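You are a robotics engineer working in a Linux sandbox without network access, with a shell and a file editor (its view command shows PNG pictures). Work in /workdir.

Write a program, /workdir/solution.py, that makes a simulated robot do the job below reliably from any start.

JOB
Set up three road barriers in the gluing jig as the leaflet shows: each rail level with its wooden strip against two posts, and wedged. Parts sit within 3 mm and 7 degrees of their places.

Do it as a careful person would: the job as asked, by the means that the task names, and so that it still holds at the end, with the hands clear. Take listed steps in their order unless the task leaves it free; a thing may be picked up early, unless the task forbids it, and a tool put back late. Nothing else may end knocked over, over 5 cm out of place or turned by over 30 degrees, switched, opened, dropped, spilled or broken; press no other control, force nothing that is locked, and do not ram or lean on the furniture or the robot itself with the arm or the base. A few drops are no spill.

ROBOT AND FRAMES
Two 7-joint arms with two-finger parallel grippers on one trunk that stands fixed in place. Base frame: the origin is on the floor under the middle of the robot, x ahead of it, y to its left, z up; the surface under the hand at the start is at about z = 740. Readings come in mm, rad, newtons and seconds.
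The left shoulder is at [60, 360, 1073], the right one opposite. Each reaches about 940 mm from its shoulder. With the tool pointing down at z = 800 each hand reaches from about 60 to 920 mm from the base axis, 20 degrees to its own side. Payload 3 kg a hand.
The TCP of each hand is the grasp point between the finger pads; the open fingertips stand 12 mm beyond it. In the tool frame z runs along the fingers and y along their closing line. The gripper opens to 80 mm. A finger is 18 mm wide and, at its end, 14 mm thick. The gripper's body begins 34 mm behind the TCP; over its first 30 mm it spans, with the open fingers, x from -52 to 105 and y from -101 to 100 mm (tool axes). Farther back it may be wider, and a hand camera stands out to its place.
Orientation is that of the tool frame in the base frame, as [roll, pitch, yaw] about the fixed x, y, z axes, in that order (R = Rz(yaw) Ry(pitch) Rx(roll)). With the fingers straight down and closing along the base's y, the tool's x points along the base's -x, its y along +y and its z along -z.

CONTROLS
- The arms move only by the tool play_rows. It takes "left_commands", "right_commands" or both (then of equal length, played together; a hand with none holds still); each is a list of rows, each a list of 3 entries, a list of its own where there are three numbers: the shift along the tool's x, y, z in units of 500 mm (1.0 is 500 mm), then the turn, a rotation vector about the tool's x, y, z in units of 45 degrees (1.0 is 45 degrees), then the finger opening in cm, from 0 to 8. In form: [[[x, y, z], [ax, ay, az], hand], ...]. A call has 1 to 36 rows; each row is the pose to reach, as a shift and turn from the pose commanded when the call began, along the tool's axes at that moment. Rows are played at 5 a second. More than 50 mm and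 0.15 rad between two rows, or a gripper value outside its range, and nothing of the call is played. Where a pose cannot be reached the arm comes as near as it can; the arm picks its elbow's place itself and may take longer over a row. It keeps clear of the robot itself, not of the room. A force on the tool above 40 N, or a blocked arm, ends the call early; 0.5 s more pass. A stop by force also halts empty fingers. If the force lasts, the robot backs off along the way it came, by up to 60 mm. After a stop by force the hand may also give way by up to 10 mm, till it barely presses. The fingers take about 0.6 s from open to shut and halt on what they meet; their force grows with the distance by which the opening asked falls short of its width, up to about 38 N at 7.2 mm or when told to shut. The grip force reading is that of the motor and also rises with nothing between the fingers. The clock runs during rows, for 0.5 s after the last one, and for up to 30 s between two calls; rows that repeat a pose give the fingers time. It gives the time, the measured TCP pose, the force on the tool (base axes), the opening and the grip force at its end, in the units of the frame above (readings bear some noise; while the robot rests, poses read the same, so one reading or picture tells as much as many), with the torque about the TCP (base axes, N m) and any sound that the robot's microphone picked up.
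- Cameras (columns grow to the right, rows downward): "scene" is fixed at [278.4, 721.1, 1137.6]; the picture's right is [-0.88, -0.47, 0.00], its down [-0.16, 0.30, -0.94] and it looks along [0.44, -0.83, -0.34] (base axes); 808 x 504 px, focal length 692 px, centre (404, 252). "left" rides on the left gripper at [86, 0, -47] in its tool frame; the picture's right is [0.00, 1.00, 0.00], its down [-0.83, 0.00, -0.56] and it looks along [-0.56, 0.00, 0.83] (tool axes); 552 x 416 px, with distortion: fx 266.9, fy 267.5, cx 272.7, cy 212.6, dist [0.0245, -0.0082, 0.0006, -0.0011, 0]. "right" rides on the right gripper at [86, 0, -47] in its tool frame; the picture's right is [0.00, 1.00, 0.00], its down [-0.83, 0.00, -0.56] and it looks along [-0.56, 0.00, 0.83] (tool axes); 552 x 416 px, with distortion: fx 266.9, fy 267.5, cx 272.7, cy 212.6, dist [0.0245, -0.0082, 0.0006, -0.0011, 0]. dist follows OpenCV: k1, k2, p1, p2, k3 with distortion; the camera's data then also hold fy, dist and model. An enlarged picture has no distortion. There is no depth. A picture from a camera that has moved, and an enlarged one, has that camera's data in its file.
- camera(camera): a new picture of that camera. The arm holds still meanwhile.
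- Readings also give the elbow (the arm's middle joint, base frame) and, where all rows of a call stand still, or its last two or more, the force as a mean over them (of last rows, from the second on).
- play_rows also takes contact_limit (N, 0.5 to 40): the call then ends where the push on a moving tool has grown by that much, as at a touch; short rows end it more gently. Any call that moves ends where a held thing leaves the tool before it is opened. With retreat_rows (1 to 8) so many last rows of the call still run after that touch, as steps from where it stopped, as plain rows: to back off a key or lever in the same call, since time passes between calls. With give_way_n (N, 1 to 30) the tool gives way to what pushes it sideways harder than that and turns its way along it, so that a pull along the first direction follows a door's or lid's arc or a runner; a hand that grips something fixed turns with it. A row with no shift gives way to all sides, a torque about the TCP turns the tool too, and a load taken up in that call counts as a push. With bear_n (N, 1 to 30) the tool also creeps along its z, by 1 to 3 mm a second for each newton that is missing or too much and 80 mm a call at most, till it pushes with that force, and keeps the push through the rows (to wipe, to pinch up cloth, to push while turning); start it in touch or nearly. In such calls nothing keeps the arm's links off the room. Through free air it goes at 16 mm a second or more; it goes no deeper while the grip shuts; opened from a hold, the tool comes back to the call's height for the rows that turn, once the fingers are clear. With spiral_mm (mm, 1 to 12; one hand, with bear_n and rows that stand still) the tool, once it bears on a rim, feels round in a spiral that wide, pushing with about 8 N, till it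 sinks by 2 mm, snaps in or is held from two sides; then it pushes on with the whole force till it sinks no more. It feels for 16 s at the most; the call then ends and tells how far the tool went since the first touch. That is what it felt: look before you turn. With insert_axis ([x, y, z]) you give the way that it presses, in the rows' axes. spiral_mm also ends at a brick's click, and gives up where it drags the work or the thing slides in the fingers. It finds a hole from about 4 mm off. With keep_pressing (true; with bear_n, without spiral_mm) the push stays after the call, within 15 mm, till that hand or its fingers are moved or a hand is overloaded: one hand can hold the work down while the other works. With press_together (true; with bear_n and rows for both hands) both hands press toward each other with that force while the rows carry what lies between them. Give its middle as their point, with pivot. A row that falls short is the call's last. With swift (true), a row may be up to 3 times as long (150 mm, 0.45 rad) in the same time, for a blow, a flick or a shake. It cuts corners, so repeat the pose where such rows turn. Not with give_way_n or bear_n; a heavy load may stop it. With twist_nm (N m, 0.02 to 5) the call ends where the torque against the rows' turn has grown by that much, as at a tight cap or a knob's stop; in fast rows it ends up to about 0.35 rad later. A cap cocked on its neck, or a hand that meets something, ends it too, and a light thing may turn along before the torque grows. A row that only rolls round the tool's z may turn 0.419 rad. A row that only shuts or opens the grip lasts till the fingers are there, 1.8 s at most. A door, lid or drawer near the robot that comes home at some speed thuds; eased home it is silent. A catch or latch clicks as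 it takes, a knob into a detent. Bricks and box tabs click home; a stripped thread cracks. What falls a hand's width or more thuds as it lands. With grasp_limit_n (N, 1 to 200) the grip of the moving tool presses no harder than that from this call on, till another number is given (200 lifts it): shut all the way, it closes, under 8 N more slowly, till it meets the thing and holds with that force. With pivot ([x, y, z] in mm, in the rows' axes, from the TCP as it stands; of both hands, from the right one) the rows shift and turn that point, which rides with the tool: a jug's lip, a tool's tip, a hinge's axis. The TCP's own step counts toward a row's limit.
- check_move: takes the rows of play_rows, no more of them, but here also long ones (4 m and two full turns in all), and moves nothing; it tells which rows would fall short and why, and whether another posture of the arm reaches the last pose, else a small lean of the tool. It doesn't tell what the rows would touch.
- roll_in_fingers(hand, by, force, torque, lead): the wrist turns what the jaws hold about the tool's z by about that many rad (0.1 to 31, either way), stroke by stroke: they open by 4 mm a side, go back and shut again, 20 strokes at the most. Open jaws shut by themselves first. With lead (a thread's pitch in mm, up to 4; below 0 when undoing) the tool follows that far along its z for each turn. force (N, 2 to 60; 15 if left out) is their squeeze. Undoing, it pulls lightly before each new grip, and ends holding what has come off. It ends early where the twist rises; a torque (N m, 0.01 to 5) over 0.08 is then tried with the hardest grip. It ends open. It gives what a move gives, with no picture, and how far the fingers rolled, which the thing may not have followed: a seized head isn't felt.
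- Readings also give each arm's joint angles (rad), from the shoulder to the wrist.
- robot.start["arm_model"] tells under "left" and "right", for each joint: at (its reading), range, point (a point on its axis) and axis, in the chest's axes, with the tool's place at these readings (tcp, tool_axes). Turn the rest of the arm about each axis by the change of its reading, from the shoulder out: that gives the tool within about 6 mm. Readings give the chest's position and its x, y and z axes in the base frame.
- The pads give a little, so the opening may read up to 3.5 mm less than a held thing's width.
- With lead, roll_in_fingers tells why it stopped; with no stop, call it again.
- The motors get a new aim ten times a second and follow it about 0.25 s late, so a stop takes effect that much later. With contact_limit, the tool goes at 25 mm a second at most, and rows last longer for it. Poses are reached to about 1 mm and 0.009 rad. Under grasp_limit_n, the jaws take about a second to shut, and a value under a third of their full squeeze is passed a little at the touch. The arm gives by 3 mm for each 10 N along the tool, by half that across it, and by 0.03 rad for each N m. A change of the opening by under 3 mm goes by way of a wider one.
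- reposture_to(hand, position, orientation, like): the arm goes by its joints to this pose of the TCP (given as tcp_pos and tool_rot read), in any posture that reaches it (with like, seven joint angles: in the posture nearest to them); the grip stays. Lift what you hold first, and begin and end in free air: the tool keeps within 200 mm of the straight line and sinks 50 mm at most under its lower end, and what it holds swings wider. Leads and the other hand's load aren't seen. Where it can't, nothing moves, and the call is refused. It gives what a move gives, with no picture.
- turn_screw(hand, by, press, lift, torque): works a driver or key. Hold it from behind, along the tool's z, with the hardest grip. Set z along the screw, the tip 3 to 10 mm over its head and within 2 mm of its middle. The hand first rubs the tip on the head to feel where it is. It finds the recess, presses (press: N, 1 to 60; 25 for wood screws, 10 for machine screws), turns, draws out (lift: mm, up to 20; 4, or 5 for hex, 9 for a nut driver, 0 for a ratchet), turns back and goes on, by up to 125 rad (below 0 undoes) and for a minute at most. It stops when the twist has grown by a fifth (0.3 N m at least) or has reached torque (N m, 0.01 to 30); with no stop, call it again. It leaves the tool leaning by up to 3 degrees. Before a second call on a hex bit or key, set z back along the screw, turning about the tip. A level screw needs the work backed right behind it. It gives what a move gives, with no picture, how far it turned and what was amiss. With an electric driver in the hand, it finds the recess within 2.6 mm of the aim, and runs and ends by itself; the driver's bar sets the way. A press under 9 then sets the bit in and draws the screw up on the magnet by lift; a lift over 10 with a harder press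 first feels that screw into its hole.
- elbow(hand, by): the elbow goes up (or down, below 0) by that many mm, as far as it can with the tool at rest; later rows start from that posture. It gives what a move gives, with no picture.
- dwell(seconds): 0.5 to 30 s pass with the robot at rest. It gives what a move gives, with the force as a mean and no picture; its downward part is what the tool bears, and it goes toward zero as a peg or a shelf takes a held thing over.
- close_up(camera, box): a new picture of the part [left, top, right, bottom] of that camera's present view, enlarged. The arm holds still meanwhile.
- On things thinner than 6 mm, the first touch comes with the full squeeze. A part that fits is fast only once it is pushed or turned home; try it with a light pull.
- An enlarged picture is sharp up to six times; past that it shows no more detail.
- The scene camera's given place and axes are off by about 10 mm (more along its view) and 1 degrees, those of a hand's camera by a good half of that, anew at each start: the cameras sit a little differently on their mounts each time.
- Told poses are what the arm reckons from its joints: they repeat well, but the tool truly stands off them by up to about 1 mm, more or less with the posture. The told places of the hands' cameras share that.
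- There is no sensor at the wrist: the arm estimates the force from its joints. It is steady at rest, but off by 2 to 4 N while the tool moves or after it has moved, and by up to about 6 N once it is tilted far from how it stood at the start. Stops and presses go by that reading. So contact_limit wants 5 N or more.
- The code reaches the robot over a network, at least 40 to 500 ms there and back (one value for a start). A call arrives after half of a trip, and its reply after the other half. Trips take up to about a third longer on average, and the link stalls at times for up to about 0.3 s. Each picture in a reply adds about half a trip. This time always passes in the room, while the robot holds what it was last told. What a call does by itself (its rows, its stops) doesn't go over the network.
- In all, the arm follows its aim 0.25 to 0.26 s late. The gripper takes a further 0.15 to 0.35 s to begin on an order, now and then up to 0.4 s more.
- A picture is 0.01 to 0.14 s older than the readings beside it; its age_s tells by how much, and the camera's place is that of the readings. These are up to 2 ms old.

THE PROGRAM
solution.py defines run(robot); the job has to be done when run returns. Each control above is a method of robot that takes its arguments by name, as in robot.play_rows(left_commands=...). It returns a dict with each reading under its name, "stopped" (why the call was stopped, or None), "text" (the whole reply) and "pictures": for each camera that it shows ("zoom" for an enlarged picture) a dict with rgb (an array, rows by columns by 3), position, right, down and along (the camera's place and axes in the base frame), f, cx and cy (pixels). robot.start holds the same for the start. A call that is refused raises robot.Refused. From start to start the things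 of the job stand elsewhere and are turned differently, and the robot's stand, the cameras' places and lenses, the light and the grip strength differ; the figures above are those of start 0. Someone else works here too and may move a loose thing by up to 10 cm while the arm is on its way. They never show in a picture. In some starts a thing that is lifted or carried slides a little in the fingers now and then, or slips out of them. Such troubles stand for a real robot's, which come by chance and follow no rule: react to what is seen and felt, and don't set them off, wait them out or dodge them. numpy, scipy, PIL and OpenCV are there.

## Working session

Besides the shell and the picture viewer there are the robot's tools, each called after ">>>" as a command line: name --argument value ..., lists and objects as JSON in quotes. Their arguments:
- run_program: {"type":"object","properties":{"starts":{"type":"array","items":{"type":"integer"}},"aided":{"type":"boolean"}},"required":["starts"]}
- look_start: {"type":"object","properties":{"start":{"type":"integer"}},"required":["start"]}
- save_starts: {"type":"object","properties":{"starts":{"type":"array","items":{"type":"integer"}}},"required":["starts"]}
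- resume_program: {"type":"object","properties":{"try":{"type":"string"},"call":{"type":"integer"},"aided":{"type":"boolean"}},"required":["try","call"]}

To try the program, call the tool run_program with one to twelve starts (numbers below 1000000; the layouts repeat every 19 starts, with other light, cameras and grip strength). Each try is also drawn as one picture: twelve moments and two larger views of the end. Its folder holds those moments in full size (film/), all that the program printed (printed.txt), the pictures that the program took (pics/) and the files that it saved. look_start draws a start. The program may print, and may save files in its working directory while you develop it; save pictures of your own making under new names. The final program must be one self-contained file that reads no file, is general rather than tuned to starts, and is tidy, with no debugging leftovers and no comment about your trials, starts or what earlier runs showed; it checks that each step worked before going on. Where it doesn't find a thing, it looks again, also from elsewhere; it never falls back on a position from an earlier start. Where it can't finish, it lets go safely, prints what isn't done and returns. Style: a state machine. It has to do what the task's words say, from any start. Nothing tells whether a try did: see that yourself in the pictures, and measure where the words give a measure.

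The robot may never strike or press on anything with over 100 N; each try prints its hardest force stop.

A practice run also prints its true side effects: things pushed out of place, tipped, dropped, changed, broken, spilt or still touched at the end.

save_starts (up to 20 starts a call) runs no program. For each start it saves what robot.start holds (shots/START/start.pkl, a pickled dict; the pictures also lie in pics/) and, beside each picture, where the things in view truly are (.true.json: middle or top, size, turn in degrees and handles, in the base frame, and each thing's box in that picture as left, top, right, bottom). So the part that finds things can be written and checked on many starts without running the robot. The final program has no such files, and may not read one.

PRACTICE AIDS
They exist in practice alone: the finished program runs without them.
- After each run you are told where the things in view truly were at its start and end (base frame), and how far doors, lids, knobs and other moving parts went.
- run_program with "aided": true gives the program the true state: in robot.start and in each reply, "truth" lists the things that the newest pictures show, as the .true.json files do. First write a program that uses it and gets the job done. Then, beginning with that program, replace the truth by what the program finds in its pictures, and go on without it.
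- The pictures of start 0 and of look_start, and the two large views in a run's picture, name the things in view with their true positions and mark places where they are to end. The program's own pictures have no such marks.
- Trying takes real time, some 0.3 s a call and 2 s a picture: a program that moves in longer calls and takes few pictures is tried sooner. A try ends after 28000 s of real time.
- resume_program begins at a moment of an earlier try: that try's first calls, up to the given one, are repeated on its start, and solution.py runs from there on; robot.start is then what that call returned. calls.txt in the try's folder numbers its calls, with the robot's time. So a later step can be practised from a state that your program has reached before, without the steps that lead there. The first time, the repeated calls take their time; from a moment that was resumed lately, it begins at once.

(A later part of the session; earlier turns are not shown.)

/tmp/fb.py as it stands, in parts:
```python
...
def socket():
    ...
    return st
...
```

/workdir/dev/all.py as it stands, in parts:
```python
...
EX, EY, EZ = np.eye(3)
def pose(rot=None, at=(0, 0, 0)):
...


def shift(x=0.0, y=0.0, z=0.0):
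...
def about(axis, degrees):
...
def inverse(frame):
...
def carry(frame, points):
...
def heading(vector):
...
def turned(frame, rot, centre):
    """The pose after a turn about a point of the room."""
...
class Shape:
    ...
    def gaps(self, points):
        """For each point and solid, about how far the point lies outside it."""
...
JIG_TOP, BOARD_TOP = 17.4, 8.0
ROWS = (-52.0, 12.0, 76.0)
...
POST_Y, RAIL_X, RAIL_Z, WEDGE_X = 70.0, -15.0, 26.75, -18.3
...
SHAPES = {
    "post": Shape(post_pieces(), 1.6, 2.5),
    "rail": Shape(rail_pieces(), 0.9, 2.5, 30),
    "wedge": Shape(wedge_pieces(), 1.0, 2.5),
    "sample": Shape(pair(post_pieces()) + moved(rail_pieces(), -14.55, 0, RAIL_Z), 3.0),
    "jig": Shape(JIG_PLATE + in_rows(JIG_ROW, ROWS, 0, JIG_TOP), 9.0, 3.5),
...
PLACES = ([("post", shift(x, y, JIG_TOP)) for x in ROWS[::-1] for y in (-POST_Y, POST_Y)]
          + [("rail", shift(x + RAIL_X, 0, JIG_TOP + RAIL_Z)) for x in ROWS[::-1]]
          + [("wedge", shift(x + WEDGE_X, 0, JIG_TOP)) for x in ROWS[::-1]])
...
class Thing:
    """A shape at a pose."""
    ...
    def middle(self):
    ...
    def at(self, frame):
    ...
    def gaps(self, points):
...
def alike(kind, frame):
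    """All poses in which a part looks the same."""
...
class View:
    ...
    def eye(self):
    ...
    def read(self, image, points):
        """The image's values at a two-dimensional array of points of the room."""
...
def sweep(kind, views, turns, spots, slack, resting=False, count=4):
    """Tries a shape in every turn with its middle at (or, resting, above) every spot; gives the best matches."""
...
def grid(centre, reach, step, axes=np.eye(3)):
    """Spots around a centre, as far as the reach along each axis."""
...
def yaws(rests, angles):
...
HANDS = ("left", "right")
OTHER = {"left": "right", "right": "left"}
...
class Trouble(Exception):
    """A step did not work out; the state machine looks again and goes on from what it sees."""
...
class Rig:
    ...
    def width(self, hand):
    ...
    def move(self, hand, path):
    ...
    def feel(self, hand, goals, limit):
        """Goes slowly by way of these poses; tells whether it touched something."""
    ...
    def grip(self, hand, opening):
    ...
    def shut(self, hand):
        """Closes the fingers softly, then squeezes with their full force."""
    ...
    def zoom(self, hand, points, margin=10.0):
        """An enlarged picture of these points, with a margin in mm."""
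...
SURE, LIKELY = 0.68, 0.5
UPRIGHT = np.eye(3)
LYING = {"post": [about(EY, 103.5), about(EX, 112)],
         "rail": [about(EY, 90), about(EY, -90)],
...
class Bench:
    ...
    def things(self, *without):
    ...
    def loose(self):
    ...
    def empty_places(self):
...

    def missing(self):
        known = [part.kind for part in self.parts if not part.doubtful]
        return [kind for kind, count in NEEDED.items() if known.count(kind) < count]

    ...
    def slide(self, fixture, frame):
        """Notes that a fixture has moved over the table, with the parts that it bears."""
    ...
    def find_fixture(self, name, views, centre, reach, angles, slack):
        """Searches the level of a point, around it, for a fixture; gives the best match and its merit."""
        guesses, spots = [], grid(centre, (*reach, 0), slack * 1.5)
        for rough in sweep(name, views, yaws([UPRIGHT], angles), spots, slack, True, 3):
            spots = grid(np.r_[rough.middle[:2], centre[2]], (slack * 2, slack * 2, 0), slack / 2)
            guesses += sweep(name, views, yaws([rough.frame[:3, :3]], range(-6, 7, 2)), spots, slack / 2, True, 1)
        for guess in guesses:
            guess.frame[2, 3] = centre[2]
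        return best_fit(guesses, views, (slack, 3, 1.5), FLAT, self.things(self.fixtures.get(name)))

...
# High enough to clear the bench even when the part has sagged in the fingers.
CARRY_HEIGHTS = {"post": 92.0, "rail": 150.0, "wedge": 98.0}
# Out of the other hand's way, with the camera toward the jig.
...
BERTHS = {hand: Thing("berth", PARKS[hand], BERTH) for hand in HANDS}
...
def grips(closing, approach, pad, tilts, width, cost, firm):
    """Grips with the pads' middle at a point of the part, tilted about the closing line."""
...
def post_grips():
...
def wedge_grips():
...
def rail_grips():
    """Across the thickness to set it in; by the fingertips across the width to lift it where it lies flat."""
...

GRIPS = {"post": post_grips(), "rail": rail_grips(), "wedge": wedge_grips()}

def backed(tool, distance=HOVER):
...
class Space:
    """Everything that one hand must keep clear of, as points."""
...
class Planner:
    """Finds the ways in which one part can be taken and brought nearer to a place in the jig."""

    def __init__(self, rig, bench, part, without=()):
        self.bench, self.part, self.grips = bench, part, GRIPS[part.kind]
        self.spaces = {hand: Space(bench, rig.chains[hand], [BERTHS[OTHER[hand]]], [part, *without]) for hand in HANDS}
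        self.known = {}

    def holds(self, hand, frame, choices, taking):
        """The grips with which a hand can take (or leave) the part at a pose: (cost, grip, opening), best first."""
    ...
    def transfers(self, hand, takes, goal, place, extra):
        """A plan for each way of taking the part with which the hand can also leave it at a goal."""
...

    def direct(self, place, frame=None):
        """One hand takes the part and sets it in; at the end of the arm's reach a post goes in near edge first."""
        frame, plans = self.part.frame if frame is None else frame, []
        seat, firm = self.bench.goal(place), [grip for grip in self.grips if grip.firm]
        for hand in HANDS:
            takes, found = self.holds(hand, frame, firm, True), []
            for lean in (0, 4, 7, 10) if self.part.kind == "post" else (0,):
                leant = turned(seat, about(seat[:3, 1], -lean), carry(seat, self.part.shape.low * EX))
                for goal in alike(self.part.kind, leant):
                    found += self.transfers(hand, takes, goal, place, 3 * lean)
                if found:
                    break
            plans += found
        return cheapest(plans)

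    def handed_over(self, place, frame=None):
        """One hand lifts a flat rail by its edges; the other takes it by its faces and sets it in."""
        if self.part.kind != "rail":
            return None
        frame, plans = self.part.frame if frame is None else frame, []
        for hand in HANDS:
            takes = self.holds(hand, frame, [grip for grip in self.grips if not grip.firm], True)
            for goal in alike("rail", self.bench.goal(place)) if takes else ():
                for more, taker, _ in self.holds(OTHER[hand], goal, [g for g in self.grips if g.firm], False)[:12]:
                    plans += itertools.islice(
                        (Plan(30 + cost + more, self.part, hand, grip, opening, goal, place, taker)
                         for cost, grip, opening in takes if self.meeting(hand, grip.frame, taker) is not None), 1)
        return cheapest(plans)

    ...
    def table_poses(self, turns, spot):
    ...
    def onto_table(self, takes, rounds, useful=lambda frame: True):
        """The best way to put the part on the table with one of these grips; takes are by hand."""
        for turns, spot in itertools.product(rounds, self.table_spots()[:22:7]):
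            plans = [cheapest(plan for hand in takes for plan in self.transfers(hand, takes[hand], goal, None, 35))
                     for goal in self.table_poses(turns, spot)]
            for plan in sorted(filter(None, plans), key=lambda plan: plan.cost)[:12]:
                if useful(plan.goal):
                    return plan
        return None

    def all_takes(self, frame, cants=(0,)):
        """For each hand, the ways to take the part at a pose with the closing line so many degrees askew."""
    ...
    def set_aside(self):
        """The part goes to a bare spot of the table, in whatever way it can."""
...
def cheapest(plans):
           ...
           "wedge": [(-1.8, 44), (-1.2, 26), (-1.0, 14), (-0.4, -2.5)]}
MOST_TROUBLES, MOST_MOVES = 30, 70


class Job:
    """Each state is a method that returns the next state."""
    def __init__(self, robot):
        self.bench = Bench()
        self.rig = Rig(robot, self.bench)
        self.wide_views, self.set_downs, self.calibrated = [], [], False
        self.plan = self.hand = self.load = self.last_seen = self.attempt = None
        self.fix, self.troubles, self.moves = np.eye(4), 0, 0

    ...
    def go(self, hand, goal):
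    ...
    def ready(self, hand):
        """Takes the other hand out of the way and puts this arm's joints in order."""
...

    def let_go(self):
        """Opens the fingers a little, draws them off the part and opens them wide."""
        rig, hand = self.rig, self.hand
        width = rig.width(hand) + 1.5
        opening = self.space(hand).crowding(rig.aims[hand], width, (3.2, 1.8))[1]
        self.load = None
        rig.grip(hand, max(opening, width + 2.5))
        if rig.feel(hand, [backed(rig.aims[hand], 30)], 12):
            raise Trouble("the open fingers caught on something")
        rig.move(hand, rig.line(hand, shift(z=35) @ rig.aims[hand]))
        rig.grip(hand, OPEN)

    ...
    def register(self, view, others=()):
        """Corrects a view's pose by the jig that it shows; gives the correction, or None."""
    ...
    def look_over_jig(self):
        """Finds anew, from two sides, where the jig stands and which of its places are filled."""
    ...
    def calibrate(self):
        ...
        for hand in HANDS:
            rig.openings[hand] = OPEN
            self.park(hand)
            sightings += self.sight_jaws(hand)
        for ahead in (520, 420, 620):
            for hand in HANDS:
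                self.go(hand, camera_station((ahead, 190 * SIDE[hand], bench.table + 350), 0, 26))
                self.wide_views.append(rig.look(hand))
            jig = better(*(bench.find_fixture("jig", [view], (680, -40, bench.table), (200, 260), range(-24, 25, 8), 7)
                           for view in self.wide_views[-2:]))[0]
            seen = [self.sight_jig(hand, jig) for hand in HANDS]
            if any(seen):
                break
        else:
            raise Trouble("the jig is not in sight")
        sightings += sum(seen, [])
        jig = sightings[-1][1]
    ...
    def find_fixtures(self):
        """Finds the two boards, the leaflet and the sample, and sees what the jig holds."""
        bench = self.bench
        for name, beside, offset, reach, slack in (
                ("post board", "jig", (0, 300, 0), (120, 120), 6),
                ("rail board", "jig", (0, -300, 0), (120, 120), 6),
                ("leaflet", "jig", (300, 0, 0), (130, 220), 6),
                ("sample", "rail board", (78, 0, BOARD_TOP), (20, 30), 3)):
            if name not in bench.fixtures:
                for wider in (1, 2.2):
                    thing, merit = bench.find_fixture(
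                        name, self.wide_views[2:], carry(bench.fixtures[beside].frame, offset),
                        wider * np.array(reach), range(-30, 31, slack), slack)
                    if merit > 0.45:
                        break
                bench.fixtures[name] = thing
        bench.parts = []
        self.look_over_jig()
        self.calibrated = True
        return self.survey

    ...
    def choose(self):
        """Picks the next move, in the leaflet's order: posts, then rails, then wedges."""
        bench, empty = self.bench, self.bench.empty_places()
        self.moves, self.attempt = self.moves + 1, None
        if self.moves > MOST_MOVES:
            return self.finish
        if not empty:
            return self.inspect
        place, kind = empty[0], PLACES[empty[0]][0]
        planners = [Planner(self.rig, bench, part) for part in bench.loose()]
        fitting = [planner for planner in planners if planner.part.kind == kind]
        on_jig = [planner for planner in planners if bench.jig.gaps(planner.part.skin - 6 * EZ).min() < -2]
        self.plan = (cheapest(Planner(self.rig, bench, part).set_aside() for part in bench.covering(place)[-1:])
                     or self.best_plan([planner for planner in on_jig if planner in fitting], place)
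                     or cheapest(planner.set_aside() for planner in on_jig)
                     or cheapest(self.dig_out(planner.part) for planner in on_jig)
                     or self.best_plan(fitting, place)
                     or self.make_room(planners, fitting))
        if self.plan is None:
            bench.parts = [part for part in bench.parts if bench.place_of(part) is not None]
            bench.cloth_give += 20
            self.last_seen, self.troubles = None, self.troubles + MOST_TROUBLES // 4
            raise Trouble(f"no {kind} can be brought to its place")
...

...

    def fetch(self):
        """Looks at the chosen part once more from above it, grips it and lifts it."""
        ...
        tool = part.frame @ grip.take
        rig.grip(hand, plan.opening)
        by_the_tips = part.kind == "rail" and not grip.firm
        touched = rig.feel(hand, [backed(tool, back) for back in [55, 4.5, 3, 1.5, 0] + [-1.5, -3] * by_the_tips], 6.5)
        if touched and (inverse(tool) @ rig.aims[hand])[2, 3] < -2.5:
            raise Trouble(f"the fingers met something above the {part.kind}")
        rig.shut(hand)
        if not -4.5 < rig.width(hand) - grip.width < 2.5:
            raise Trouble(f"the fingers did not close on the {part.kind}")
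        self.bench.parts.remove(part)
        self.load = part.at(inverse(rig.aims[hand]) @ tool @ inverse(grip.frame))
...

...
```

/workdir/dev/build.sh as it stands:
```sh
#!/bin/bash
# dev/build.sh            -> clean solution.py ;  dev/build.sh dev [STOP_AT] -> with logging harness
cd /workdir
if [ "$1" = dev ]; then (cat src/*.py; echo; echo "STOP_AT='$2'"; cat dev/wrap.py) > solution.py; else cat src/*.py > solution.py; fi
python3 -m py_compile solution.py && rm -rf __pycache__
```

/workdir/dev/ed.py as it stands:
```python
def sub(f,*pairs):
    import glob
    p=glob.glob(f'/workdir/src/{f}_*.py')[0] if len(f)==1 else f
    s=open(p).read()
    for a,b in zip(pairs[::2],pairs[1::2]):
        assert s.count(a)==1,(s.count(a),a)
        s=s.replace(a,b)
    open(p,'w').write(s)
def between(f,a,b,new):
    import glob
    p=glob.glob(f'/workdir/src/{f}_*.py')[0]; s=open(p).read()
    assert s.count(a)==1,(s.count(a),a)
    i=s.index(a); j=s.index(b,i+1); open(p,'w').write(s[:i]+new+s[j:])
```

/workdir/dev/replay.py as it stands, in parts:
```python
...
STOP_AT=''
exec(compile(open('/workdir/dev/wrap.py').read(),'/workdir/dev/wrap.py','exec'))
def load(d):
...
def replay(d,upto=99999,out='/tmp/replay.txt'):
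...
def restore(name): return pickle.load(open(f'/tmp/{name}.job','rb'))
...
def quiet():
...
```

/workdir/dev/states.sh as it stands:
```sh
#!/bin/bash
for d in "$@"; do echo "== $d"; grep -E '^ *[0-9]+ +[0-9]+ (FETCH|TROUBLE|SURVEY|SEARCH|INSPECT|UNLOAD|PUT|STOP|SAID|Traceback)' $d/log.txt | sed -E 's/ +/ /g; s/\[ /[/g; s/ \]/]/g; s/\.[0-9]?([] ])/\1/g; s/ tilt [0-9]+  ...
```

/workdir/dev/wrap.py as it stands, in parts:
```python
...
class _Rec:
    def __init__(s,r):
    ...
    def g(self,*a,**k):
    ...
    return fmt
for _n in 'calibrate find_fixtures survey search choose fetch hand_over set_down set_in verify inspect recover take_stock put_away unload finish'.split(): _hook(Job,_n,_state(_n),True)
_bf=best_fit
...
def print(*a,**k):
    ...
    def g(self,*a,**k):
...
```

```bash
cd /workdir; cat > /tmp/e.py <<'E'
exec(open('/workdir/dev/ed.py').read())
sub('f','''UPRIGHT = np.eye(3)
''','''UPRIGHT, ANY_YAW = np.eye(3), range(-42, 318, 6)
''','''        for rough in sweep(name, views, yaws([UPRIGHT], angles), spots, slack, True, 3):
            spots = grid(np.r_[rough.middle[:2], centre[2]], (slack * 2, slack * 2, 0), slack / 2)
            guesses += sweep(name, views, yaws([rough.frame[:3, :3]], range(-6, 7, 2)), spots, slack / 2, True, 1)
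''','''        for some in np.array_split(angles, (len(angles) + 14) // 15):
            for rough in sweep(name, views, yaws([UPRIGHT], some), spots, slack, True, 3):
                near = grid(np.r_[rough.middle[:2], centre[2]], (slack * 2, slack * 2, 0), slack / 2)
                guesses += sweep(name, views, yaws([rough.frame[:3, :3]], range(-6, 7, 2)), near, slack / 2, True, 1)
''','''    def missing(self):''','''    def next_place(self):
        """The next place to fill in the leaflet's order: posts, then rails, then wedges; far ones first."""
        empty = self.empty_places()
        return max((place for place in empty if PLACES[place][0] == PLACES[empty[0]][0]),
                   key=lambda place: self.goal(place)[0, 3] - place)

    def missing(self):''')
sub('g','''GRIPS = {"post": post_grips(), "rail": rail_grips(), "wedge": wedge_grips()}''',
'''def jig_grips():
    """Across the sides of a wedge's socket."""
    return sum((grips(EY, -EZ, (x + WEDGE_X - 7.4, 0, JIG_TOP + 13), range(-20, 21, 10), 33.8, abs(x - 25) / 5, True)
                for x in ROWS), [])


GRIPS = {"post": post_grips(), "rail": rail_grips(), "wedge": wedge_grips(), "jig": jig_grips()}''',
'"wedge": 98.0}','"wedge": 98.0, "jig": 0.0}',
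'''    def __init__(self, rig, bench, part, without=()):
        self.bench, self.part, self.grips = bench, part, GRIPS[part.kind]
        self.spaces = {hand: Space(bench, rig.chains[hand], [BERTHS[OTHER[hand]]], [part, *without]) for hand in HANDS}
''','''    def __init__(self, rig, bench, part, without=(), extra=()):
        self.bench, self.part, self.grips = bench, part, GRIPS[part.kind]
        self.firm = [grip for grip in self.grips if grip.firm]
        self.spaces = {hand: Space(bench, rig.chains[hand], [BERTHS[OTHER[hand]], *extra], [part, *without])
                       for hand in HANDS}
''','[g for g in self.grips if g.firm], False)','self.firm, False)')
between('g','    def direct(self','    def handed_over','''    def seatings(self, place, lean=0):
        """The poses in which the part fills a place, leaning so many degrees over its near edge."""
        seat = max(alike(self.part.kind, self.bench.goal(place)), key=lambda twin: twin[0, 0])
        return alike(self.part.kind, turned(seat, about(seat[:3, 1], -lean), carry(seat, self.part.shape.low * EX)))

    def reaches(self, place):
        """Whether the arms have a fair choice of ways to hold the part in a place."""
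        counts = (len(self.holds(hand, goal, self.firm, False)) for goal in self.seatings(place) for hand in HANDS)
        return any(total > len(self.firm) / 6 for total in itertools.accumulate(counts))

    def direct(self, place, frame=None):
        """One hand takes the part and sets it in; at the end of the arm's reach a post goes in near edge first."""
        frame, plans = self.part.frame if frame is None else frame, []
        for hand in HANDS:
            takes = self.holds(hand, frame, self.firm, True)
            for lean in (0, 4, 7, 10) if self.part.kind == "post" else (0,):
                found = [plan for goal in self.seatings(place, lean)
                         for plan in self.transfers(hand, takes, goal, place, 3 * lean)]
                if found:
                    plans += found
                    break
        return cheapest(plans)

    def moved_to(self, goal, takes):
        """The best way to bring the part to a pose on the table with one of these grips; takes are by hand."""
        return cheapest(plan for hand in takes for plan in self.transfers(hand, takes[hand], goal, None, 35))

''')
sub('g','''            for goal in alike("rail", self.bench.goal(place)) if takes else ():''','''            for goal in self.seatings(place) if takes else ():''',
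'''        """The best way to put the part on the table with one of these grips; takes are by hand."""
''','''        """The best way to put the part on a bare spot of the table with one of these grips."""
''',
'''            plans = [cheapest(plan for hand in takes for plan in self.transfers(hand, takes[hand], goal, None, 35))
                     for goal in self.table_poses(turns, spot)]
''','''            plans = [self.moved_to(goal, takes) for goal in self.table_poses(turns, spot)]
''')
sub('h','''MOST_TROUBLES, MOST_MOVES = 30, 70
''','''MOST_TROUBLES, MOST_MOVES = 30, 70
# How far the jig may be drawn from where it stood.
JIG_LEEWAY = 41.0
''','''self.fix, self.troubles, self.moves = np.eye(4), 0, 0''','''self.fix, self.troubles, self.moves, self.leeway = np.eye(4), 0, 0, JIG_LEEWAY''',
'''(200, 260), range(-24, 25, 8), 7)''','''(200, 260), ANY_YAW, 7)''')
between('h','        for name, beside, offset, reach, slack in (','        bench.parts = []\n        self.look_over_jig()','''        for name, offset, reach, angles, slack in (
                ("post board", (0, 300, 0), (120, 120), ANY_YAW, 6),
                ("rail board", (0, -300, 0), (120, 120), ANY_YAW, 6),
                ("leaflet", (300, 0, 0), (130, 220), range(-36, 37, 6), 6),
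                ("sample", (78, 0, BOARD_TOP), (20, 30), range(-21, 22, 3), 3)):
            if name not in bench.fixtures:
                base = bench.fixtures["rail board"].frame if name == "sample" else shift(*bench.jig.frame[:3, 3])
                for wider in (1, 2.2):
                    thing, merit = bench.find_fixture(name, self.wide_views[2:], carry(base, offset),
                                                      wider * np.array(reach), heading(base[:, 0]) + angles, slack)
                    if merit > 0.45:
                        break
                bench.fixtures[name] = thing
''')
sub('h','''        """Picks the next move, in the leaflet's order: posts, then rails, then wedges."""
        bench, empty = self.bench, self.bench.empty_places()
''','''        """Picks the next move."""
        bench = self.bench
''','''        if not empty:
            return self.inspect
        place, kind = empty[0], PLACES[empty[0]][0]
''','''        if not bench.empty_places():
            return self.inspect
        place = bench.next_place()
        kind = PLACES[place][0]
        if self.leeway > 5 and not Planner(self.rig, bench, Thing(kind, bench.goal(place)), bench.parts).reaches(place):
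            return self.clear_before_jig
''','''    def fetch(self):''','''    def clear_before_jig(self):
        """The jig stands too far off; takes away the parts that it would meet when drawn nearer."""
        bench = self.bench
        way = bench.jig.at(shift(-self.leeway - 20, 0, -10) @ bench.jig.frame)
        self.plan = cheapest(Planner(self.rig, bench, part, (), [way]).set_aside() for part in bench.loose()
                             if min(thing.gaps(part.skin).min() for thing in (way, bench.jig)) < 3)
        return self.fetch if self.plan else self.draw_jig

    def draw_jig(self):
        """Grips a socket of the jig and slides the jig toward the robot."""
        rig, bench, jig = self.rig, self.bench, self.bench.jig
        planner = Planner(rig, bench, jig)
        plan = planner.moved_to(shift(x=-self.leeway) @ jig.frame, planner.all_takes(jig.frame))
        if plan is None:
            self.leeway = 0
            return self.choose
        self.hand = hand = plan.hand
        self.ready(hand)
        self.attempt = jig.frame @ plan.grip.take
        self.go(hand, backed(self.attempt))
        fix = self.register(rig.zoom(hand, self.attempt[None, :3, 3], 70))
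        if fix is None:
            raise Trouble("the jig is not where it was")
        self.close_on(plan, inverse(fix) @ self.attempt)
        start = rig.aims[hand]
        rig.feel(hand, [shift(x=-self.leeway) @ start], 25)
        gone = start[0, 3] - rig.aims[hand][0, 3]
        self.leeway -= max(gone, 10)
        bench.slide(jig, shift(x=-gone) @ jig.frame)
        self.let_go()
        return self.inspect

    def fetch(self):''','''        rig.grip(hand, plan.opening)
        by_the_tips = part.kind == "rail" and not grip.firm
        touched = rig.feel(hand, [backed(tool, back) for back in [55, 4.5, 3, 1.5, 0] + [-1.5, -3] * by_the_tips], 6.5)
        if touched and (inverse(tool) @ rig.aims[hand])[2, 3] < -2.5:
            raise Trouble(f"the fingers met something above the {part.kind}")
        rig.shut(hand)
        if not -4.5 < rig.width(hand) - grip.width < 2.5:
            raise Trouble(f"the fingers did not close on the {part.kind}")
''','''        self.close_on(plan, tool)
''','''    def let_go(self):''','''    def close_on(self, plan, tool):
        """Feels its way to a grip and closes the fingers there."""
        rig, hand, kind = self.rig, plan.hand, plan.part.kind
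        rig.grip(hand, plan.opening)
        by_the_tips = kind == "rail" and not plan.grip.firm
        touched = rig.feel(hand, [backed(tool, back) for back in [55, 4.5, 3, 1.5, 0] + [-1.5, -3] * by_the_tips], 6.5)
        if touched and (inverse(tool) @ rig.aims[hand])[2, 3] < -2.5:
            raise Trouble(f"the fingers met something above the {kind}")
        rig.shut(hand)
        if not -4.5 < rig.width(hand) - plan.grip.width < 2.5:
            raise Trouble(f"the fingers did not close on the {kind}")

    def let_go(self):''')
sub('/workdir/dev/wrap.py','choose fetch hand_over','choose clear_before_jig draw_jig fetch hand_over')
E
python3 /tmp/e.py; awk 'length>120 {print FILENAME": "FNR}' src/*.py; export OMP_NUM_THREADS=1; cat > /tmp/reach.py <<'E'
exec(open('/workdir/dev/replay.py').read()); quiet()
job=restore('s11'); b=job.bench
for t in b.things(): t.shape=SHAPES[t.kind]
f0={n:t.frame.copy() for n,t in b.fixtures.items()}; J=b.jig.frame[:2,3].copy(); b.cloth=b.cloth[:0]; b.wall=-800
b.parts=[]
def best(place):
    kind=PLACES[place][0]
    P=Planner(job.rig,b,Thing(kind,b.goal(place)))
    return '+' if P.reaches(place) else '-'
for yaw in eval(sys.argv[1]):
  for x in (790,749,690,640):
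    s='';t0=time.time()
    for y in (-170,-120,-70,-20,30):
        for n,t in b.fixtures.items(): t.frame=shift(x-J[0]+41*(x==749 and n!='jig'),y-J[1])@f0[n]
        b.jig.frame=b.jig.frame@pose(about(EZ,yaw))
        s+=' '+''.join(best(p) for p in range(12))
        if x==790:
            P=Planner(job.rig,b,b.jig); p=P.moved_to(shift(-41)@b.jig.frame,P.all_takes(b.jig.frame)); s+='(%s%d)'%(p.hand[0],p.cost) if p else '(none)'
    print(yaw,x,s,'%.1f'%((time.time()-t0)/60),flush=True)
E
python3 /tmp/reach.py '(0,180,30)' > /tmp/o1 & python3 /tmp/reach.py '(-45,90,135)' >/tmp/o2 & wait; cat /tmp/o1 /tmp/o2
```

```text
0 790  --++++-+++++(r39) --++++-+++++(r39) --++++-+++++(r39) --++++-+++++(r41) --++++-+++++(l41) 0.2
0 749  ++++++++++++ ++++++++++++ +-++++++++++ ++++++++++++ -+++++++++++ 0.2
0 690  ++++++++++++ ++++++++++++ ++++++++++++ ++++++++++++ ++++++++++++ 0.2
0 640  ++++++++++++ ++++++++++++ ++++++++++++ ++++++++++++ ++++++++++++ 0.2
180 790  ++++-+++-+++(r39) ++++-+++-+++(r39) ++++-+++-+++(r41) ++++--++-++-(r44) ++++--++-++-(l43) 0.2
180 749  ++++++++++++ ++++++++++++ ++++++++++++ ++++++++-+++ ++++++++-+++ 0.2
180 690  ++++++++++++ ++++++++++++ ++++++++++++ ++++++++++++ ++++++++++++ 0.1
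180 640  ++++++++++++ ++++++++++++ ++++++++++++ ++++++++++++ ++++++++++++ 0.2
30 790  --++++-+++++(r39) --++++-+++++(r39) ---+++-++-++(r39) -+-+++--++++(r41) -+-+++-+++++(r41) 0.2
30 749  ++++++++++++ -+++++++++++ -+++++-+++++ -+++++-+++++ -+++++++++++ 0.2
30 690  ++++++++++++ ++++++++++++ ++++++++++++ ++++++++++++ ++++++++++++ 0.2
30 640  ++++++++++++ ++++++++++++ ++++++++++++ ++++++++++++ ++++++++++++ 0.2
-45 790  +-++++++++++(r40) +-++++++++++(r40) +-+-++++++++(r41) +-+-++-+++++(l41) +-+-++-++-++(l41) 0.2
-45 749  ++++++++++++ ++++++++++++ ++++++++++++ +-++++++++++ +-++++++++++ 0.2
-45 690  ++++++++++++ ++++++++++++ ++++++++++++ ++++++++++++ ++++++++++++ 0.2
-45 640  ++++++++++++ ++++++++++++ ++++++++++++ ++++++++++++ ++++++++++++ 0.2
90 790  ++++++++++++(r41) ++++++++++++(r41) ++++++++++++(r41) ++++++++++++(r45) ++++++++++++(l47) 0.2
90 749  ++++++++++++ ++++++++++++ ++++++++++++ ++++++++++++ ++++++++++++ 0.1
90 690  ++++++++++++ ++++++++++++ ++++++++++++ ++++++++++++ ++++++++++++ 0.1
90 640  ++++++++++++ ++++++++++++ ++++++++++++ ++++++++++++ ++++++++++++ 0.1
135 790  ++++++++++++(r40) ++++-+++++++(r40) ++++-+++++++(r43) ++-+-+++-++-(l43) ++++-+++-++-(l42) 0.2
135 749  ++++++++++++ ++++++++++++ ++++++++++++ ++++++++++++ ++++-+++++++ 0.2
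135 690  ++++++++++++ ++++++++++++ ++++++++++++ ++++++++++++ ++++++++++++ 0.1
135 640  ++++++++++++ ++++++++++++ ++++++++++++ ++++++++++++ ++++++++++++ 0.1
```

```bash
cd /workdir; cp -r src dev/src_v7; dev/build.sh dev
```

```text
(no output)
```

>>> run_program --starts '[11,12,17,18]' --aided true

```text
start 11: the program ran to its end; ended at 1168 s after 721 calls; force stops 0; side effects: none; picture: runs/021_start11/film.png
truly, at the start (base frame, mm): gluing jig middle [790.0, -20.0, 763.0], turned -90.0 degrees; large barrier post middle [673.0, 313.0, 764.0], turned -5.0 degrees; large barrier post middle [633.0, 183.0, 759.0], turned 148.0 degrees; large barrier rail middle [666.0, -166.0, 743.0], turned -1.0 degrees; red wedge middle [729.0, 211.0, 774.0], turned 39.0 degrees; large barrier post middle [750.0, 420.0, 759.0], turned -163.0 degrees; large barrier post middle [792.0, 266.0, 767.0], turned -9.0 degrees; large barrier rail middle [750.0, -305.0, 764.0], turned -90.0 degrees; red wedge middle [754.0, 132.0, 766.0], turned -29.0 degrees; large barrier post middle [860.0, 327.0, 767.0], turned -87.0 degrees; large barrier post middle [860.0, 253.0, 767.0], turned -94.0 degrees; large barrier rail middle [795.0, -305.0, 764.0], turned -90.0 degrees; red wedge middle [853.0, 180.0, 774.0], turned -90.0 degrees; rail board middle [790.0, -305.0, 754.0], turned -90.0 degrees; post board middle [790.0, 255.0, 755.0], turned -90.0 degrees; green rag middle [777.0, 526.0, 761.0], its own corners [[781.0, 587.0, 742.0], [695.0, 551.0, 742.0], [851.0, 547.0, 764.0], [879.0, 539.0, 741.0]], 24% lying open
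truly, at the end (base frame, mm): gluing jig middle [753.0, -22.0, 763.0], turned -90.0 degrees; large barrier post middle [829.0, 48.0, 776.0], turned 90.0 degrees; large barrier post middle [829.0, -92.0, 776.0], turned -90.0 degrees; large barrier rail middle [686.0, -21.0, 784.0], turned 90.0 degrees; red wedge middle [675.0, -21.0, 783.0], turned -91.0 degrees; large barrier post middle [765.0, -92.0, 776.0], turned 90.0 degrees; large barrier post middle [765.0, 48.0, 776.0], turned -90.0 degrees; large barrier rail middle [750.0, -21.0, 784.0], turned -90.0 degrees; red wedge middle [739.0, -22.0, 783.0], turned -90.0 degrees; large barrier post middle [700.0, -91.0, 776.0], turned -90.0 degrees; large barrier post middle [701.0, 49.0, 776.0], turned -91.0 degrees; large barrier rail middle [814.0, -21.0, 784.0], turned -90.0 degrees; red wedge middle [803.0, -22.0, 783.0], turned -90.0 degrees
All three barriers are set up and wedged.
real s 823 troubles 0 wall -641

start 12: the program ran to its end; ended at 1008 s after 586 calls; force stops 0; side effects: none; picture: runs/021_start12/film.png
truly, at the start (base frame, mm): gluing jig middle [673.0, -114.0, 763.0], turned 75.0 degrees; large barrier post middle [623.0, 306.0, 759.0], turned -99.0 degrees; large barrier post middle [502.0, 80.0, 759.0], turned 7.0 degrees; large barrier rail middle [545.0, -382.0, 748.0], turned -58.0 degrees; red wedge middle [592.0, 55.0, 774.0], turned -22.0 degrees; large barrier post middle [695.0, 328.0, 759.0], turned 173.0 degrees; large barrier post middle [720.0, 149.0, 767.0], turned -13.0 degrees; large barrier rail middle [650.0, -405.0, 764.0], turned -90.0 degrees; red wedge middle [688.0, 80.0, 774.0], turned -90.0 degrees; large barrier post middle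 [765.0, 287.0, 763.0], turned 34.0 degrees; large barrier post middle [803.0, 142.0, 765.0], turned -102.0 degrees; large barrier rail middle [724.0, -498.0, 751.0], turned -98.0 degrees; red wedge middle [808.0, 73.0, 766.0], turned 77.0 degrees; rail board middle [690.0, -405.0, 754.0], turned -90.0 degrees; post board middle [690.0, 155.0, 755.0], turned -90.0 degrees; finished sample barrier middle [768.0, -405.0, 767.0], turned -90.0 degrees
truly, at the end (base frame, mm): gluing jig middle [673.0, -114.0, 763.0], turned 75.0 degrees; large barrier post middle [618.0, -26.0, 776.0], turned 75.0 degrees; large barrier post middle [741.0, -59.0, 776.0], turned 75.0 degrees; large barrier rail middle [614.0, -98.0, 784.0], turned 75.0 degrees; red wedge middle [686.0, -118.0, 783.0], turned 75.0 degrees; large barrier post middle [679.0, -43.0, 776.0], turned 75.0 degrees; large barrier post middle [705.0, -195.0, 776.0], turned -105.0 degrees; large barrier rail middle [738.0, -131.0, 784.0], turned 75.0 degrees; red wedge middle [748.0, -134.0, 783.0], turned 75.0 degrees; large barrier post middle [643.0, -178.0, 776.0], turned -105.0 degrees; large barrier post middle [581.0, -161.0, 776.0], turned -105.0 degrees; large barrier rail middle [676.0, -114.0, 784.0], turned -105.0 degrees; red wedge middle [625.0, -100.0, 783.0], turned 75.0 degrees; rail board middle [691.0, -405.0, 754.0], turned -90.0 degrees; green rag middle [677.0, 426.0, 761.0], its own corners [[681.0, 487.0, 742.0], [595.0, 451.0, 742.0], [751.0, 447.0, 764.0], [779.0, 439.0, 741.0]], 24% lying open
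All three barriers are set up and wedged.
real s 720 troubles 0 wall -736

start 17: the program ran to its end; ended at 1281 s after 672 calls; force stops 0; side effects: none; picture: runs/021_start17/film.png
truly, at the start (base frame, mm): gluing jig middle [790.0, -170.0, 763.0], turned -90.0 degrees; large barrier post middle [601.0, 101.0, 759.0], turned -175.0 degrees; large barrier post middle [670.0, 63.0, 763.0], turned 98.0 degrees; large barrier rail middle [667.0, -407.0, 750.0], turned 19.0 degrees; red wedge middle [598.0, 4.0, 766.0], turned 154.0 degrees; large barrier post middle [719.0, 159.0, 767.0], turned 36.0 degrees; large barrier post middle [790.0, 103.0, 767.0], turned -88.0 degrees; large barrier rail middle [727.0, -320.0, 743.0], turned -180.0 degrees; red wedge middle [788.0, 30.0, 774.0], turned -90.0 degrees; large barrier post middle [771.0, 277.0, 759.0], turned 143.0 degrees; large barrier post middle [860.0, 103.0, 767.0], turned -94.0 degrees; large barrier rail middle [795.0, -455.0, 764.0], turned -90.0 degrees; red wedge middle [853.0, 30.0, 774.0], turned -90.0 degrees; green rag middle [777.0, 376.0, 761.0], its own corners [[781.0, 437.0, 742.0], [695.0, 401.0, 742.0], [851.0, 397.0, 764.0], [879.0, 389.0, 741.0]], 24% lying open; post board middle [790.0, 105.0, 755.0], turned -90.0 degrees; rail board middle [790.0, -455.0, 754.0], turned -90.0 degrees
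truly, at the end (base frame, mm): gluing jig middle [756.0, -171.0, 763.0], turned -90.0 degrees; large barrier post middle [832.0, -241.0, 776.0], turned -90.0 degrees; large barrier post middle [768.0, -241.0, 776.0], turned 90.0 degrees; large barrier rail middle [689.0, -171.0, 784.0], turned 90.0 degrees; red wedge middle [742.0, -171.0, 783.0], turned -90.0 degrees; large barrier post middle [833.0, -101.0, 776.0], turned 90.0 degrees; large barrier post middle [768.0, -101.0, 776.0], turned -90.0 degrees; large barrier rail middle [753.0, -171.0, 784.0], turned 90.0 degrees; red wedge middle [806.0, -171.0, 783.0], turned -90.0 degrees; large barrier post middle [704.0, -241.0, 776.0], turned -91.0 degrees; large barrier post middle [705.0, -100.0, 776.0], turned -90.0 degrees; large barrier rail middle [817.0, -171.0, 784.0], turned -90.0 degrees; red wedge middle [678.0, -170.0, 783.0], turned -90.0 degrees
All three barriers are set up and wedged.
real s 900 troubles 0 wall -787

start 18: the program ran to its end; ended at 1266 s after 659 calls; force stops 0; side effects: none; picture: runs/021_start18/film.png
truly, at the start (base frame, mm): gluing jig middle [690.0, -120.0, 763.0], turned -90.0 degrees; large barrier post middle [536.0, 290.0, 759.0], turned -160.0 degrees; large barrier post middle [588.0, 135.0, 767.0], turned 153.0 degrees; large barrier rail middle [537.0, -397.0, 748.0], turned -48.0 degrees; red wedge middle [593.0, 54.0, 774.0], turned 129.0 degrees; large barrier post middle [731.0, 340.0, 759.0], turned -117.0 degrees; large barrier post middle [690.0, 153.0, 767.0], turned -88.0 degrees; large barrier rail middle [647.0, -414.0, 764.0], turned -84.0 degrees; red wedge middle [694.0, 20.0, 756.0], turned 178.0 degrees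; large barrier post middle [832.0, 192.0, 759.0], turned -36.0 degrees; large barrier post middle [789.0, 127.0, 767.0], turned 7.0 degrees; large barrier rail middle [690.0, -364.0, 758.0], turned 87.0 degrees; red wedge middle [753.0, 80.0, 774.0], turned -90.0 degrees; rail board middle [687.0, -409.0, 754.0], turned -84.0 degrees; finished sample barrier middle [764.0, -401.0, 767.0], turned -84.0 degrees; post board middle [690.0, 155.0, 755.0], turned -90.0 degrees
truly, at the end (base frame, mm): gluing jig middle [690.0, -120.0, 763.0], turned -90.0 degrees; large barrier post middle [766.0, -50.0, 776.0], turned -90.0 degrees; large barrier post middle [766.0, -190.0, 776.0], turned -90.0 degrees; large barrier rail middle [623.0, -120.0, 784.0], turned 90.0 degrees; red wedge middle [740.0, -120.0, 783.0], turned -90.0 degrees; large barrier post middle [638.0, -50.0, 776.0], turned 90.0 degrees; large barrier post middle [702.0, -190.0, 776.0], turned -90.0 degrees; large barrier rail middle [751.0, -120.0, 784.0], turned -90.0 degrees; red wedge middle [612.0, -120.0, 783.0], turned -90.0 degrees; large barrier post middle [638.0, -190.0, 776.0], turned -90.0 degrees; large barrier post middle [702.0, -50.0, 776.0], turned -90.0 degrees; large barrier rail middle [687.0, -120.0, 784.0], turned -90.0 degrees; red wedge middle [679.0, -120.0, 783.0], turned 90.0 degrees; rail board middle [686.0, -409.0, 754.0], turned -84.0 degrees; green rag middle [677.0, 426.0, 761.0], its own corners [[682.0, 486.0, 742.0], [595.0, 451.0, 742.0], [752.0, 447.0, 764.0], [779.0, 438.0, 741.0]], 24% lying open; finished sample barrier middle [764.0, -401.0, 767.0], turned -84.0 degrees
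All three barriers are set up and wedged.
real s 955 troubles 0 wall -737
```

```bash
cd /workdir; dev/states.sh runs/021_start18; grep -n wedge runs/021_start18/log.txt | awk '$2>480 || $1~/^[0-9]+:5|^[0-9]+:6/' | sed -E 's/^[0-9]+://; s/ +/ /g' | grep -v update | cut -c1-160
```

```text
== runs/021_start18
107 SURVEY
215 right wedge [695 20 758] tilt 67 yaw -92 d 3 cost 54 open 38 lean 7 place None
240 SEARCH
257 right post [589 133 768] d 2 cost 4 open 36 place 0
284 right post [538 287 760] d 4 cost 5 open 36 lean 10 place 1
308 right post [692 152 768] d 3 cost 9 open 36 lean 20 place 2
331 left post [791 126 768] d 2 cost 3 open 36 place 3
358 left post [834 190 760] d 3 cost 5 open 36 lean 10 place 4
381 left post [734 337 760] d 4 cost 3 open 36 place 5
384 left post [731 340 760] d 1 cost 3 open 36 place 5
408 INSPECT
415 right rail [649 -414 766] d 3 cost 5 open 21 place 6
441 INSPECT
452 right rail [691 -364 759] tilt 4 yaw -183 d 2 cost 13 open 21 lean 5 place 7
478 INSPECT
489 right rail [538 -396 748] tilt 78 yaw -138 d 2 cost 54 open 35 lean 2 place 8 HANDOVER
532 INSPECT
541 right wedge [594 53 776] d 2 cost 8 open 38 place 9
565 left wedge [754 79 776] d 2 cost 7 open 38 place 10
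596 right wedge [480 19 746] tilt 84 yaw -0 d 1 cost 62 open 38 lean 44 place None
621 left wedge [498 19 766] d 1 cost 4 open 38 place 11
650 INSPECT
657 UNLOAD
541 788 FETCH right wedge [594.8 53.3 776. ] tilt 0.0 yaw -141.1 | true d 2.7 tilt 0 yaw 219.0 cost 8 grip [-7. 0. 52.] w24 open 38 lean 0 place 9 goal [ 748. -
543 791 recheck True 0.17 wedge [593.7 52.6 776. ] tilt 0.0 yaw -141.1 | true d 2.5 tilt 0 yaw 219.0
553 807 load 2 0.83 wedge [ 738.9 -120.3 866. ] tilt 0.4 yaw -0.6 | true d 2.5 tilt 0 yaw 0.0
556 812 load 2 0.85 wedge [ 739.4 -121.5 812. ] tilt 0.3 yaw -0.2 | true d 2.1 tilt 0 yaw 0.0
559 818 load 2 0.77 wedge [ 741. -121.2 785. ] tilt 0.3 yaw -0.2 | true d 2.5 tilt 1 yaw 0.0
565 826 FETCH left wedge [754.6 79.6 776. ] tilt 0.0 yaw -179.7 | true d 2.6 tilt 0 yaw 0.0 cost 7 grip [-7. 0. 52.] w24 open 38 lean 0 place 10 goal [ 684. -12
574 836 recheck True 0.30 wedge [752.5 80.7 776. ] tilt 0.0 yaw -179.9 | true d 2.1 tilt 0 yaw 0.0
584 849 load 2 0.80 wedge [ 672.2 -120.9 865.2] tilt 6.3 yaw -0.5 | true d 2.4 tilt 1 yaw 180.0
587 854 load 2 0.83 wedge [ 676.5 -120. 812.5] tilt 0.3 yaw -0.6 | true d 2.3 tilt 6 yaw 180.0
590 859 load 2 0.73 wedge [ 677. -120.7 784.8] tilt 0.2 yaw -0.5 | true d 2.8 tilt 6 yaw 180.0
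596 866 FETCH right wedge [480.5 19.8 746.6] tilt 84.0 yaw -0.2 | true d 1.6 tilt 84 yaw 0.0 cost 62 grip [ 1. 0. 49.] w24 open 38 lean 44 place None goal [500.
602 874 recheck True 0.19 wedge [479.6 18.9 746.5] tilt 84.0 yaw -0.1 | true d 1.9 tilt 84 yaw 0.0
612 889 load 2 0.69 wedge [499.7 22.6 865.1] tilt 1.7 yaw -90.6 | true d 1.4 tilt 1 yaw -89.0
615 897 load 2 0.68 wedge [499.7 19.9 779.8] tilt 1.6 yaw -90.7 | true d 1.8 tilt 1 yaw -89.0
621 904 recheck True 0.90 wedge [498.9 19.8 766.5] tilt 0.3 yaw -88.8 | true d 1.1 tilt 0 yaw -89.0
621 904 FETCH left wedge [498.9 19.8 766.5] tilt 0.3 yaw -88.8 | true d 1.1 tilt 0 yaw -89.0 cost 4 grip [-7. 0. 52.] w24 open 38 lean 0 place 11 goal [ 620. -1
629 914 recheck True 0.91 wedge [498.4 20. 766.4] tilt 0.2 yaw -87.9 | true d 0.6 tilt 0 yaw -89.0
638 925 load 2 0.89 wedge [ 611.1 -120.5 866.6] tilt 0.3 yaw -0.6 | true d 2.0 tilt 0 yaw -1.0
641 929 load 2 0.88 wedge [ 612.3 -120.2 812.3] tilt 0.2 yaw -0.1 | true d 2.3 tilt 0 yaw 0.0
644 933 load 2 0.83 wedge [ 613.3 -120.6 784.9] tilt 0.2 yaw -0.1 | true d 2.1 tilt 0 yaw 0.0
659 955 END wedge [ 740.5 -120.7 785.4] tilt 0.0 yaw -0.4 | true d 2.5 tilt 0 yaw 0.0 9
659 955 END wedge [ 677.4 -120.6 785.4] tilt 0.0 yaw -0.3 | true d 2.9 tilt 6 yaw 180.0 10
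659 955 END wedge [ 613.3 -120.4 785.4] tilt 0.0 yaw -0.4 | true d 2.7 tilt 0 yaw 0.0 11
```

```bash
cd /workdir; L=runs/021_start18/log.txt; grep -E 'mount|END (jig|post board|rail board)' $L | cut -c1-140; head -60 $L | grep -v ELBOW | sed -E 's/ +/ /g' | cut -c1-150 | head -32; grep -E 'wedge \[ ?75[0-9]' $L | sed -E 's/ +/ /g' | cut -c1-150; for r in runs/02[1]_* runs/019_start{9,10}; do echo $r $(grep 'END jig' $r/log.txt | cut -c10-100); done
```

```text
659  955 END jig [ 690.8 -120.4  767.6] tilt 0.0 yaw -0.2 | true d 4.7 tilt 0 yaw 0.0 None
659  955 END post board [692.  154.5 756.9] tilt 0.0 yaw -0.2 None
659  955 END rail board [ 688.7 -409.9  755.7] tilt 0.0 yaw 6.1 | true d 3.3 tilt 0 yaw 6.0 None
659  955 mount left [3.87 0.02 9.82] [ 0.54 -0.77  0.23]
659  955 mount right [ 0.55  1.51 -0.82] [-0.81  0.95 -0.31]
 0 0 CALIBRATE
 4 4 sight_jaws 0.62 jaws [ 363.2 513.2 1054.4] tilt 169.5 yaw -54.2 moved 0.5 1.1
 15 10 sight_jaws 0.48 jaws [ 404.9 -388.7 1034.7] tilt 170.5 yaw 48.9 moved 0.5 1.2
 30 25 find_fixture 0.68 jig [ 695.2 -117.1 765.6] tilt 0.0 yaw -0.1 | true d 6.5 tilt 0 yaw 0.0 moved 2.3 0.1
 30 29 find_fixture 0.56 jig [ 688.3 -125.3 765.6] tilt 0.0 yaw -0.6 | true d 6.1 tilt 0 yaw 0.0 moved 1.8 0.6
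 32 33 sight_jig 0.56 jig [ 686.1 -124.7 765.5] tilt 1.3 yaw -0.6 | true d 6.6 tilt 0 yaw 0.0 moved 4.5 1.4
 74 64 sight_jig 0.56 jig [ 691.5 -128.2 767.7] tilt 0.3 yaw -0.3 | true d 9.6 tilt 0 yaw 0.0 moved 5.3 0.4
 74 65 FIND_FIXTURES
 74 67 find_fixture 0.62 post board [692.2 154.3 756.9] tilt 0.0 yaw -0.2 moved 2.2 0.2
 74 70 find_fixture 0.60 rail board [ 688.8 -409.2 755.7] tilt 0.0 yaw 6.0 | true d 2.5 tilt 0 yaw 6.0 moved 1.7 0.0
 74 70 find_fixture 0.93 leaflet [940.9 -78.5 877.2] tilt 0.0 yaw 6.2 | true d 20.8 tilt 0 yaw 6.0 moved 4.2 0.2
 74 71 find_fixture 0.68 sample [ 766.1 -402.1 768.6] tilt 0.0 yaw 5.9 | true d 2.8 tilt 0 yaw 6.0 moved 4.2 0.1
 89 80 untwist left q [ 0.1 -0. 0. 2.1 -0. 1. -0.4] off 0.4 0.3
 91 82 look_over_jig 0.80 jig [ 690.7 -120.7 767. ] tilt 0.2 yaw -0.3 | true d 4.1 tilt 0 yaw 0.0 moved 0.9 0.2
107 92 look_over_jig 0.65 jig [ 691. -120.5 766.7] tilt 0.1 yaw -0.1 | true d 3.8 tilt 0 yaw 0.0 moved 1.4 0.1
107 92 register 0.80 jig [ 690.7 -120.7 767. ] tilt 0.2 yaw -0.3 | true d 4.1 tilt 0 yaw 0.0 moved 0.7 0.2
107 92 register 0.65 jig [ 691. -120.5 766.7] tilt 0.1 yaw -0.1 | true d 3.8 tilt 0 yaw 0.0 moved 1.0 0.2
107 95 register 0.66 jig [ 691. -120.5 766.4] tilt 0.1 yaw -0.1 | true d 3.6 tilt 0 yaw 0.0 moved 0.2 0.1
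107 95 register 0.66 jig [ 691. -120.5 766.3] tilt 0.2 yaw -0.0 | true d 3.5 tilt 0 yaw 0.0 moved 0.1 0.1
107 96 SURVEY
112 100 track 0.61 rail board [ 688.6 -410.5 755.7] tilt 0.0 yaw 6.0 | true d 2.8 tilt 0 yaw 6.0 moved 1.2 0.0
112 100 track 0.69 sample [ 766. -402.2 768.6] tilt 0.0 yaw 6.0 | true d 2.8 tilt 0 yaw 6.0 moved 0.2 0.1
113 102 recognise rail at [ 660. -249. 754.]: 0.70 rail [ 690. -241.8 753.9] tilt 55.7 yaw -269.7 | true d 122.3 tilt 9 yaw 177.0
113 103 recognise post at [ 660. -249. 754.]: 0.43 post [ 691.1 -268.4 754.3] tilt 112.0 yaw -166.8 | true d 407.5 tilt 0 yaw 97.0
114 104 recognise rail at [ 655. -471. 754.]: 0.97 rail [ 648.3 -413.9 766.5] tilt 0.0 yaw 6.0 | true d 2.8 tilt 0 yaw 6.0
114 106 recognise post at [ 655. -471. 754.]: 0.11 post [ 670.1 -455.1 768.6] tilt 0.0 yaw -263.8 | true d 594.2 tilt 0 yaw 97.0
115 107 recognise rail at [ 553. -426. 754.]: 0.72 rail [ 538.6 -398.5 744.8] tilt 92.6 yaw 41.7 | true d 3.8 tilt 93 yaw 42.0
115 108 recognise post at [ 553. -426. 754.]: 0.30 post [ 580.4 -409.1 756.7] tilt 98.1 yaw 41.7 | true d 544.2 tilt 0 yaw 243.0
116 110 recognise rail at [ 551. -396. 754.]: 0.76 rail [ 563.9 -427. 745.7] tilt 87.5 yaw -138.4 | true d 40.4 tilt 93 yaw 42.0
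116 111 recognise post at [ 551. -396. 754.]: 0.54 post [ 515. -363.7 757.4] tilt 103.5 yaw -262.8 | true d 504.1 tilt 0 yaw 243.0
120 114 track 0.60 jig [ 691.6 -121.4 767.6] tilt 0.0 yaw -0.0 | true d 5.0 tilt 0 yaw 0.0 moved 1.4 0.2
120 114 track 0.66 rail board [ 689.2 -410. 755.7] tilt 0.0 yaw 6.0 | true d 3.0 tilt 0 yaw 6.0 moved 0.9 0.0
124 122 recognise wedge at [764. 83. 770.]: 0.86 wedge [755. 79.5 776. ] tilt 0.0 yaw 0.6 | true d 2.9 tilt 0 yaw 0.0
146 143 recognise wedge at [763. 69. 770.]: 0.94 wedge [753.2 80.1 776. ] tilt 0.0 yaw -0.3 | true d 2.0 tilt 0 yaw 0.0
160 164 update 0.94 wedge [754.9 79.1 776. ] tilt 0.0 yaw -0.3 | true d 2.9 tilt 0 yaw 0.0 moved 2.0 0.1
160 164 update 0.60 wedge [754.5 79. 774.6] tilt 0.6 yaw -0.6 | true d 2.0 tilt 0 yaw 0.0 moved 0.4 0.1
160 164 recheck True 0.94 wedge [754.9 79. 776. ] tilt 0.0 yaw -0.2 | true d 2.9 tilt 0 yaw 0.0
209 244 update 0.86 wedge [754.7 79.7 776. ] tilt 0.0 yaw -0.2 | true d 2.6 tilt 0 yaw 0.0 moved 0.7 0.0
209 244 update 0.76 wedge [754.6 79.6 776. ] tilt 0.0 yaw -179.7 | true d 2.6 tilt 0 yaw 0.0 moved 0.3 0.4
209 244 recheck True 0.76 wedge [754.6 79.6 776. ] tilt 0.0 yaw -179.7 | true d 2.6 tilt 0 yaw 0.0
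565 826 FETCH left wedge [754.6 79.6 776. ] tilt 0.0 yaw -179.7 | true d 2.6 tilt 0 yaw 0.0 cost 7 grip [-7. 0. 52.] w24 open 38 lean 0 place 10 goal 
574 836 update 0.79 wedge [752.5 80.7 776. ] tilt 0.0 yaw -179.9 | true d 2.1 tilt 0 yaw 0.0 moved 2.3 0.2
574 836 recheck True 0.30 wedge [752.5 80.7 776. ] tilt 0.0 yaw -179.9 | true d 2.1 tilt 0 yaw 0.0
runs/021_start11 END jig [752. -20.8 766.5] tilt 0.0 yaw -0.2 | true d 3.8 tilt 0 yaw 0.0 None
runs/021_start12 END jig [ 672.8 -113.4 765.4] tilt 0.0 yaw -195.2 | true d 2.5 tilt 0 yaw 165.0 None
runs/021_start17 END jig [ 755.6 -170.1 765.9] tilt 0.0 yaw -0.3 | true d 3.1 tilt 0 yaw 0.0 None
runs/021_start18 END jig [ 690.8 -120.4 767.6] tilt 0.0 yaw -0.2 | true d 4.7 tilt 0 yaw 0.0 None
runs/019_start9 END jig [ 689.6 -119.3 765.6] tilt 0.0 yaw 0.1 None
runs/019_start10 END jig [639.8 -69.5 765.7] tilt 0.0 yaw -0.1 None
```

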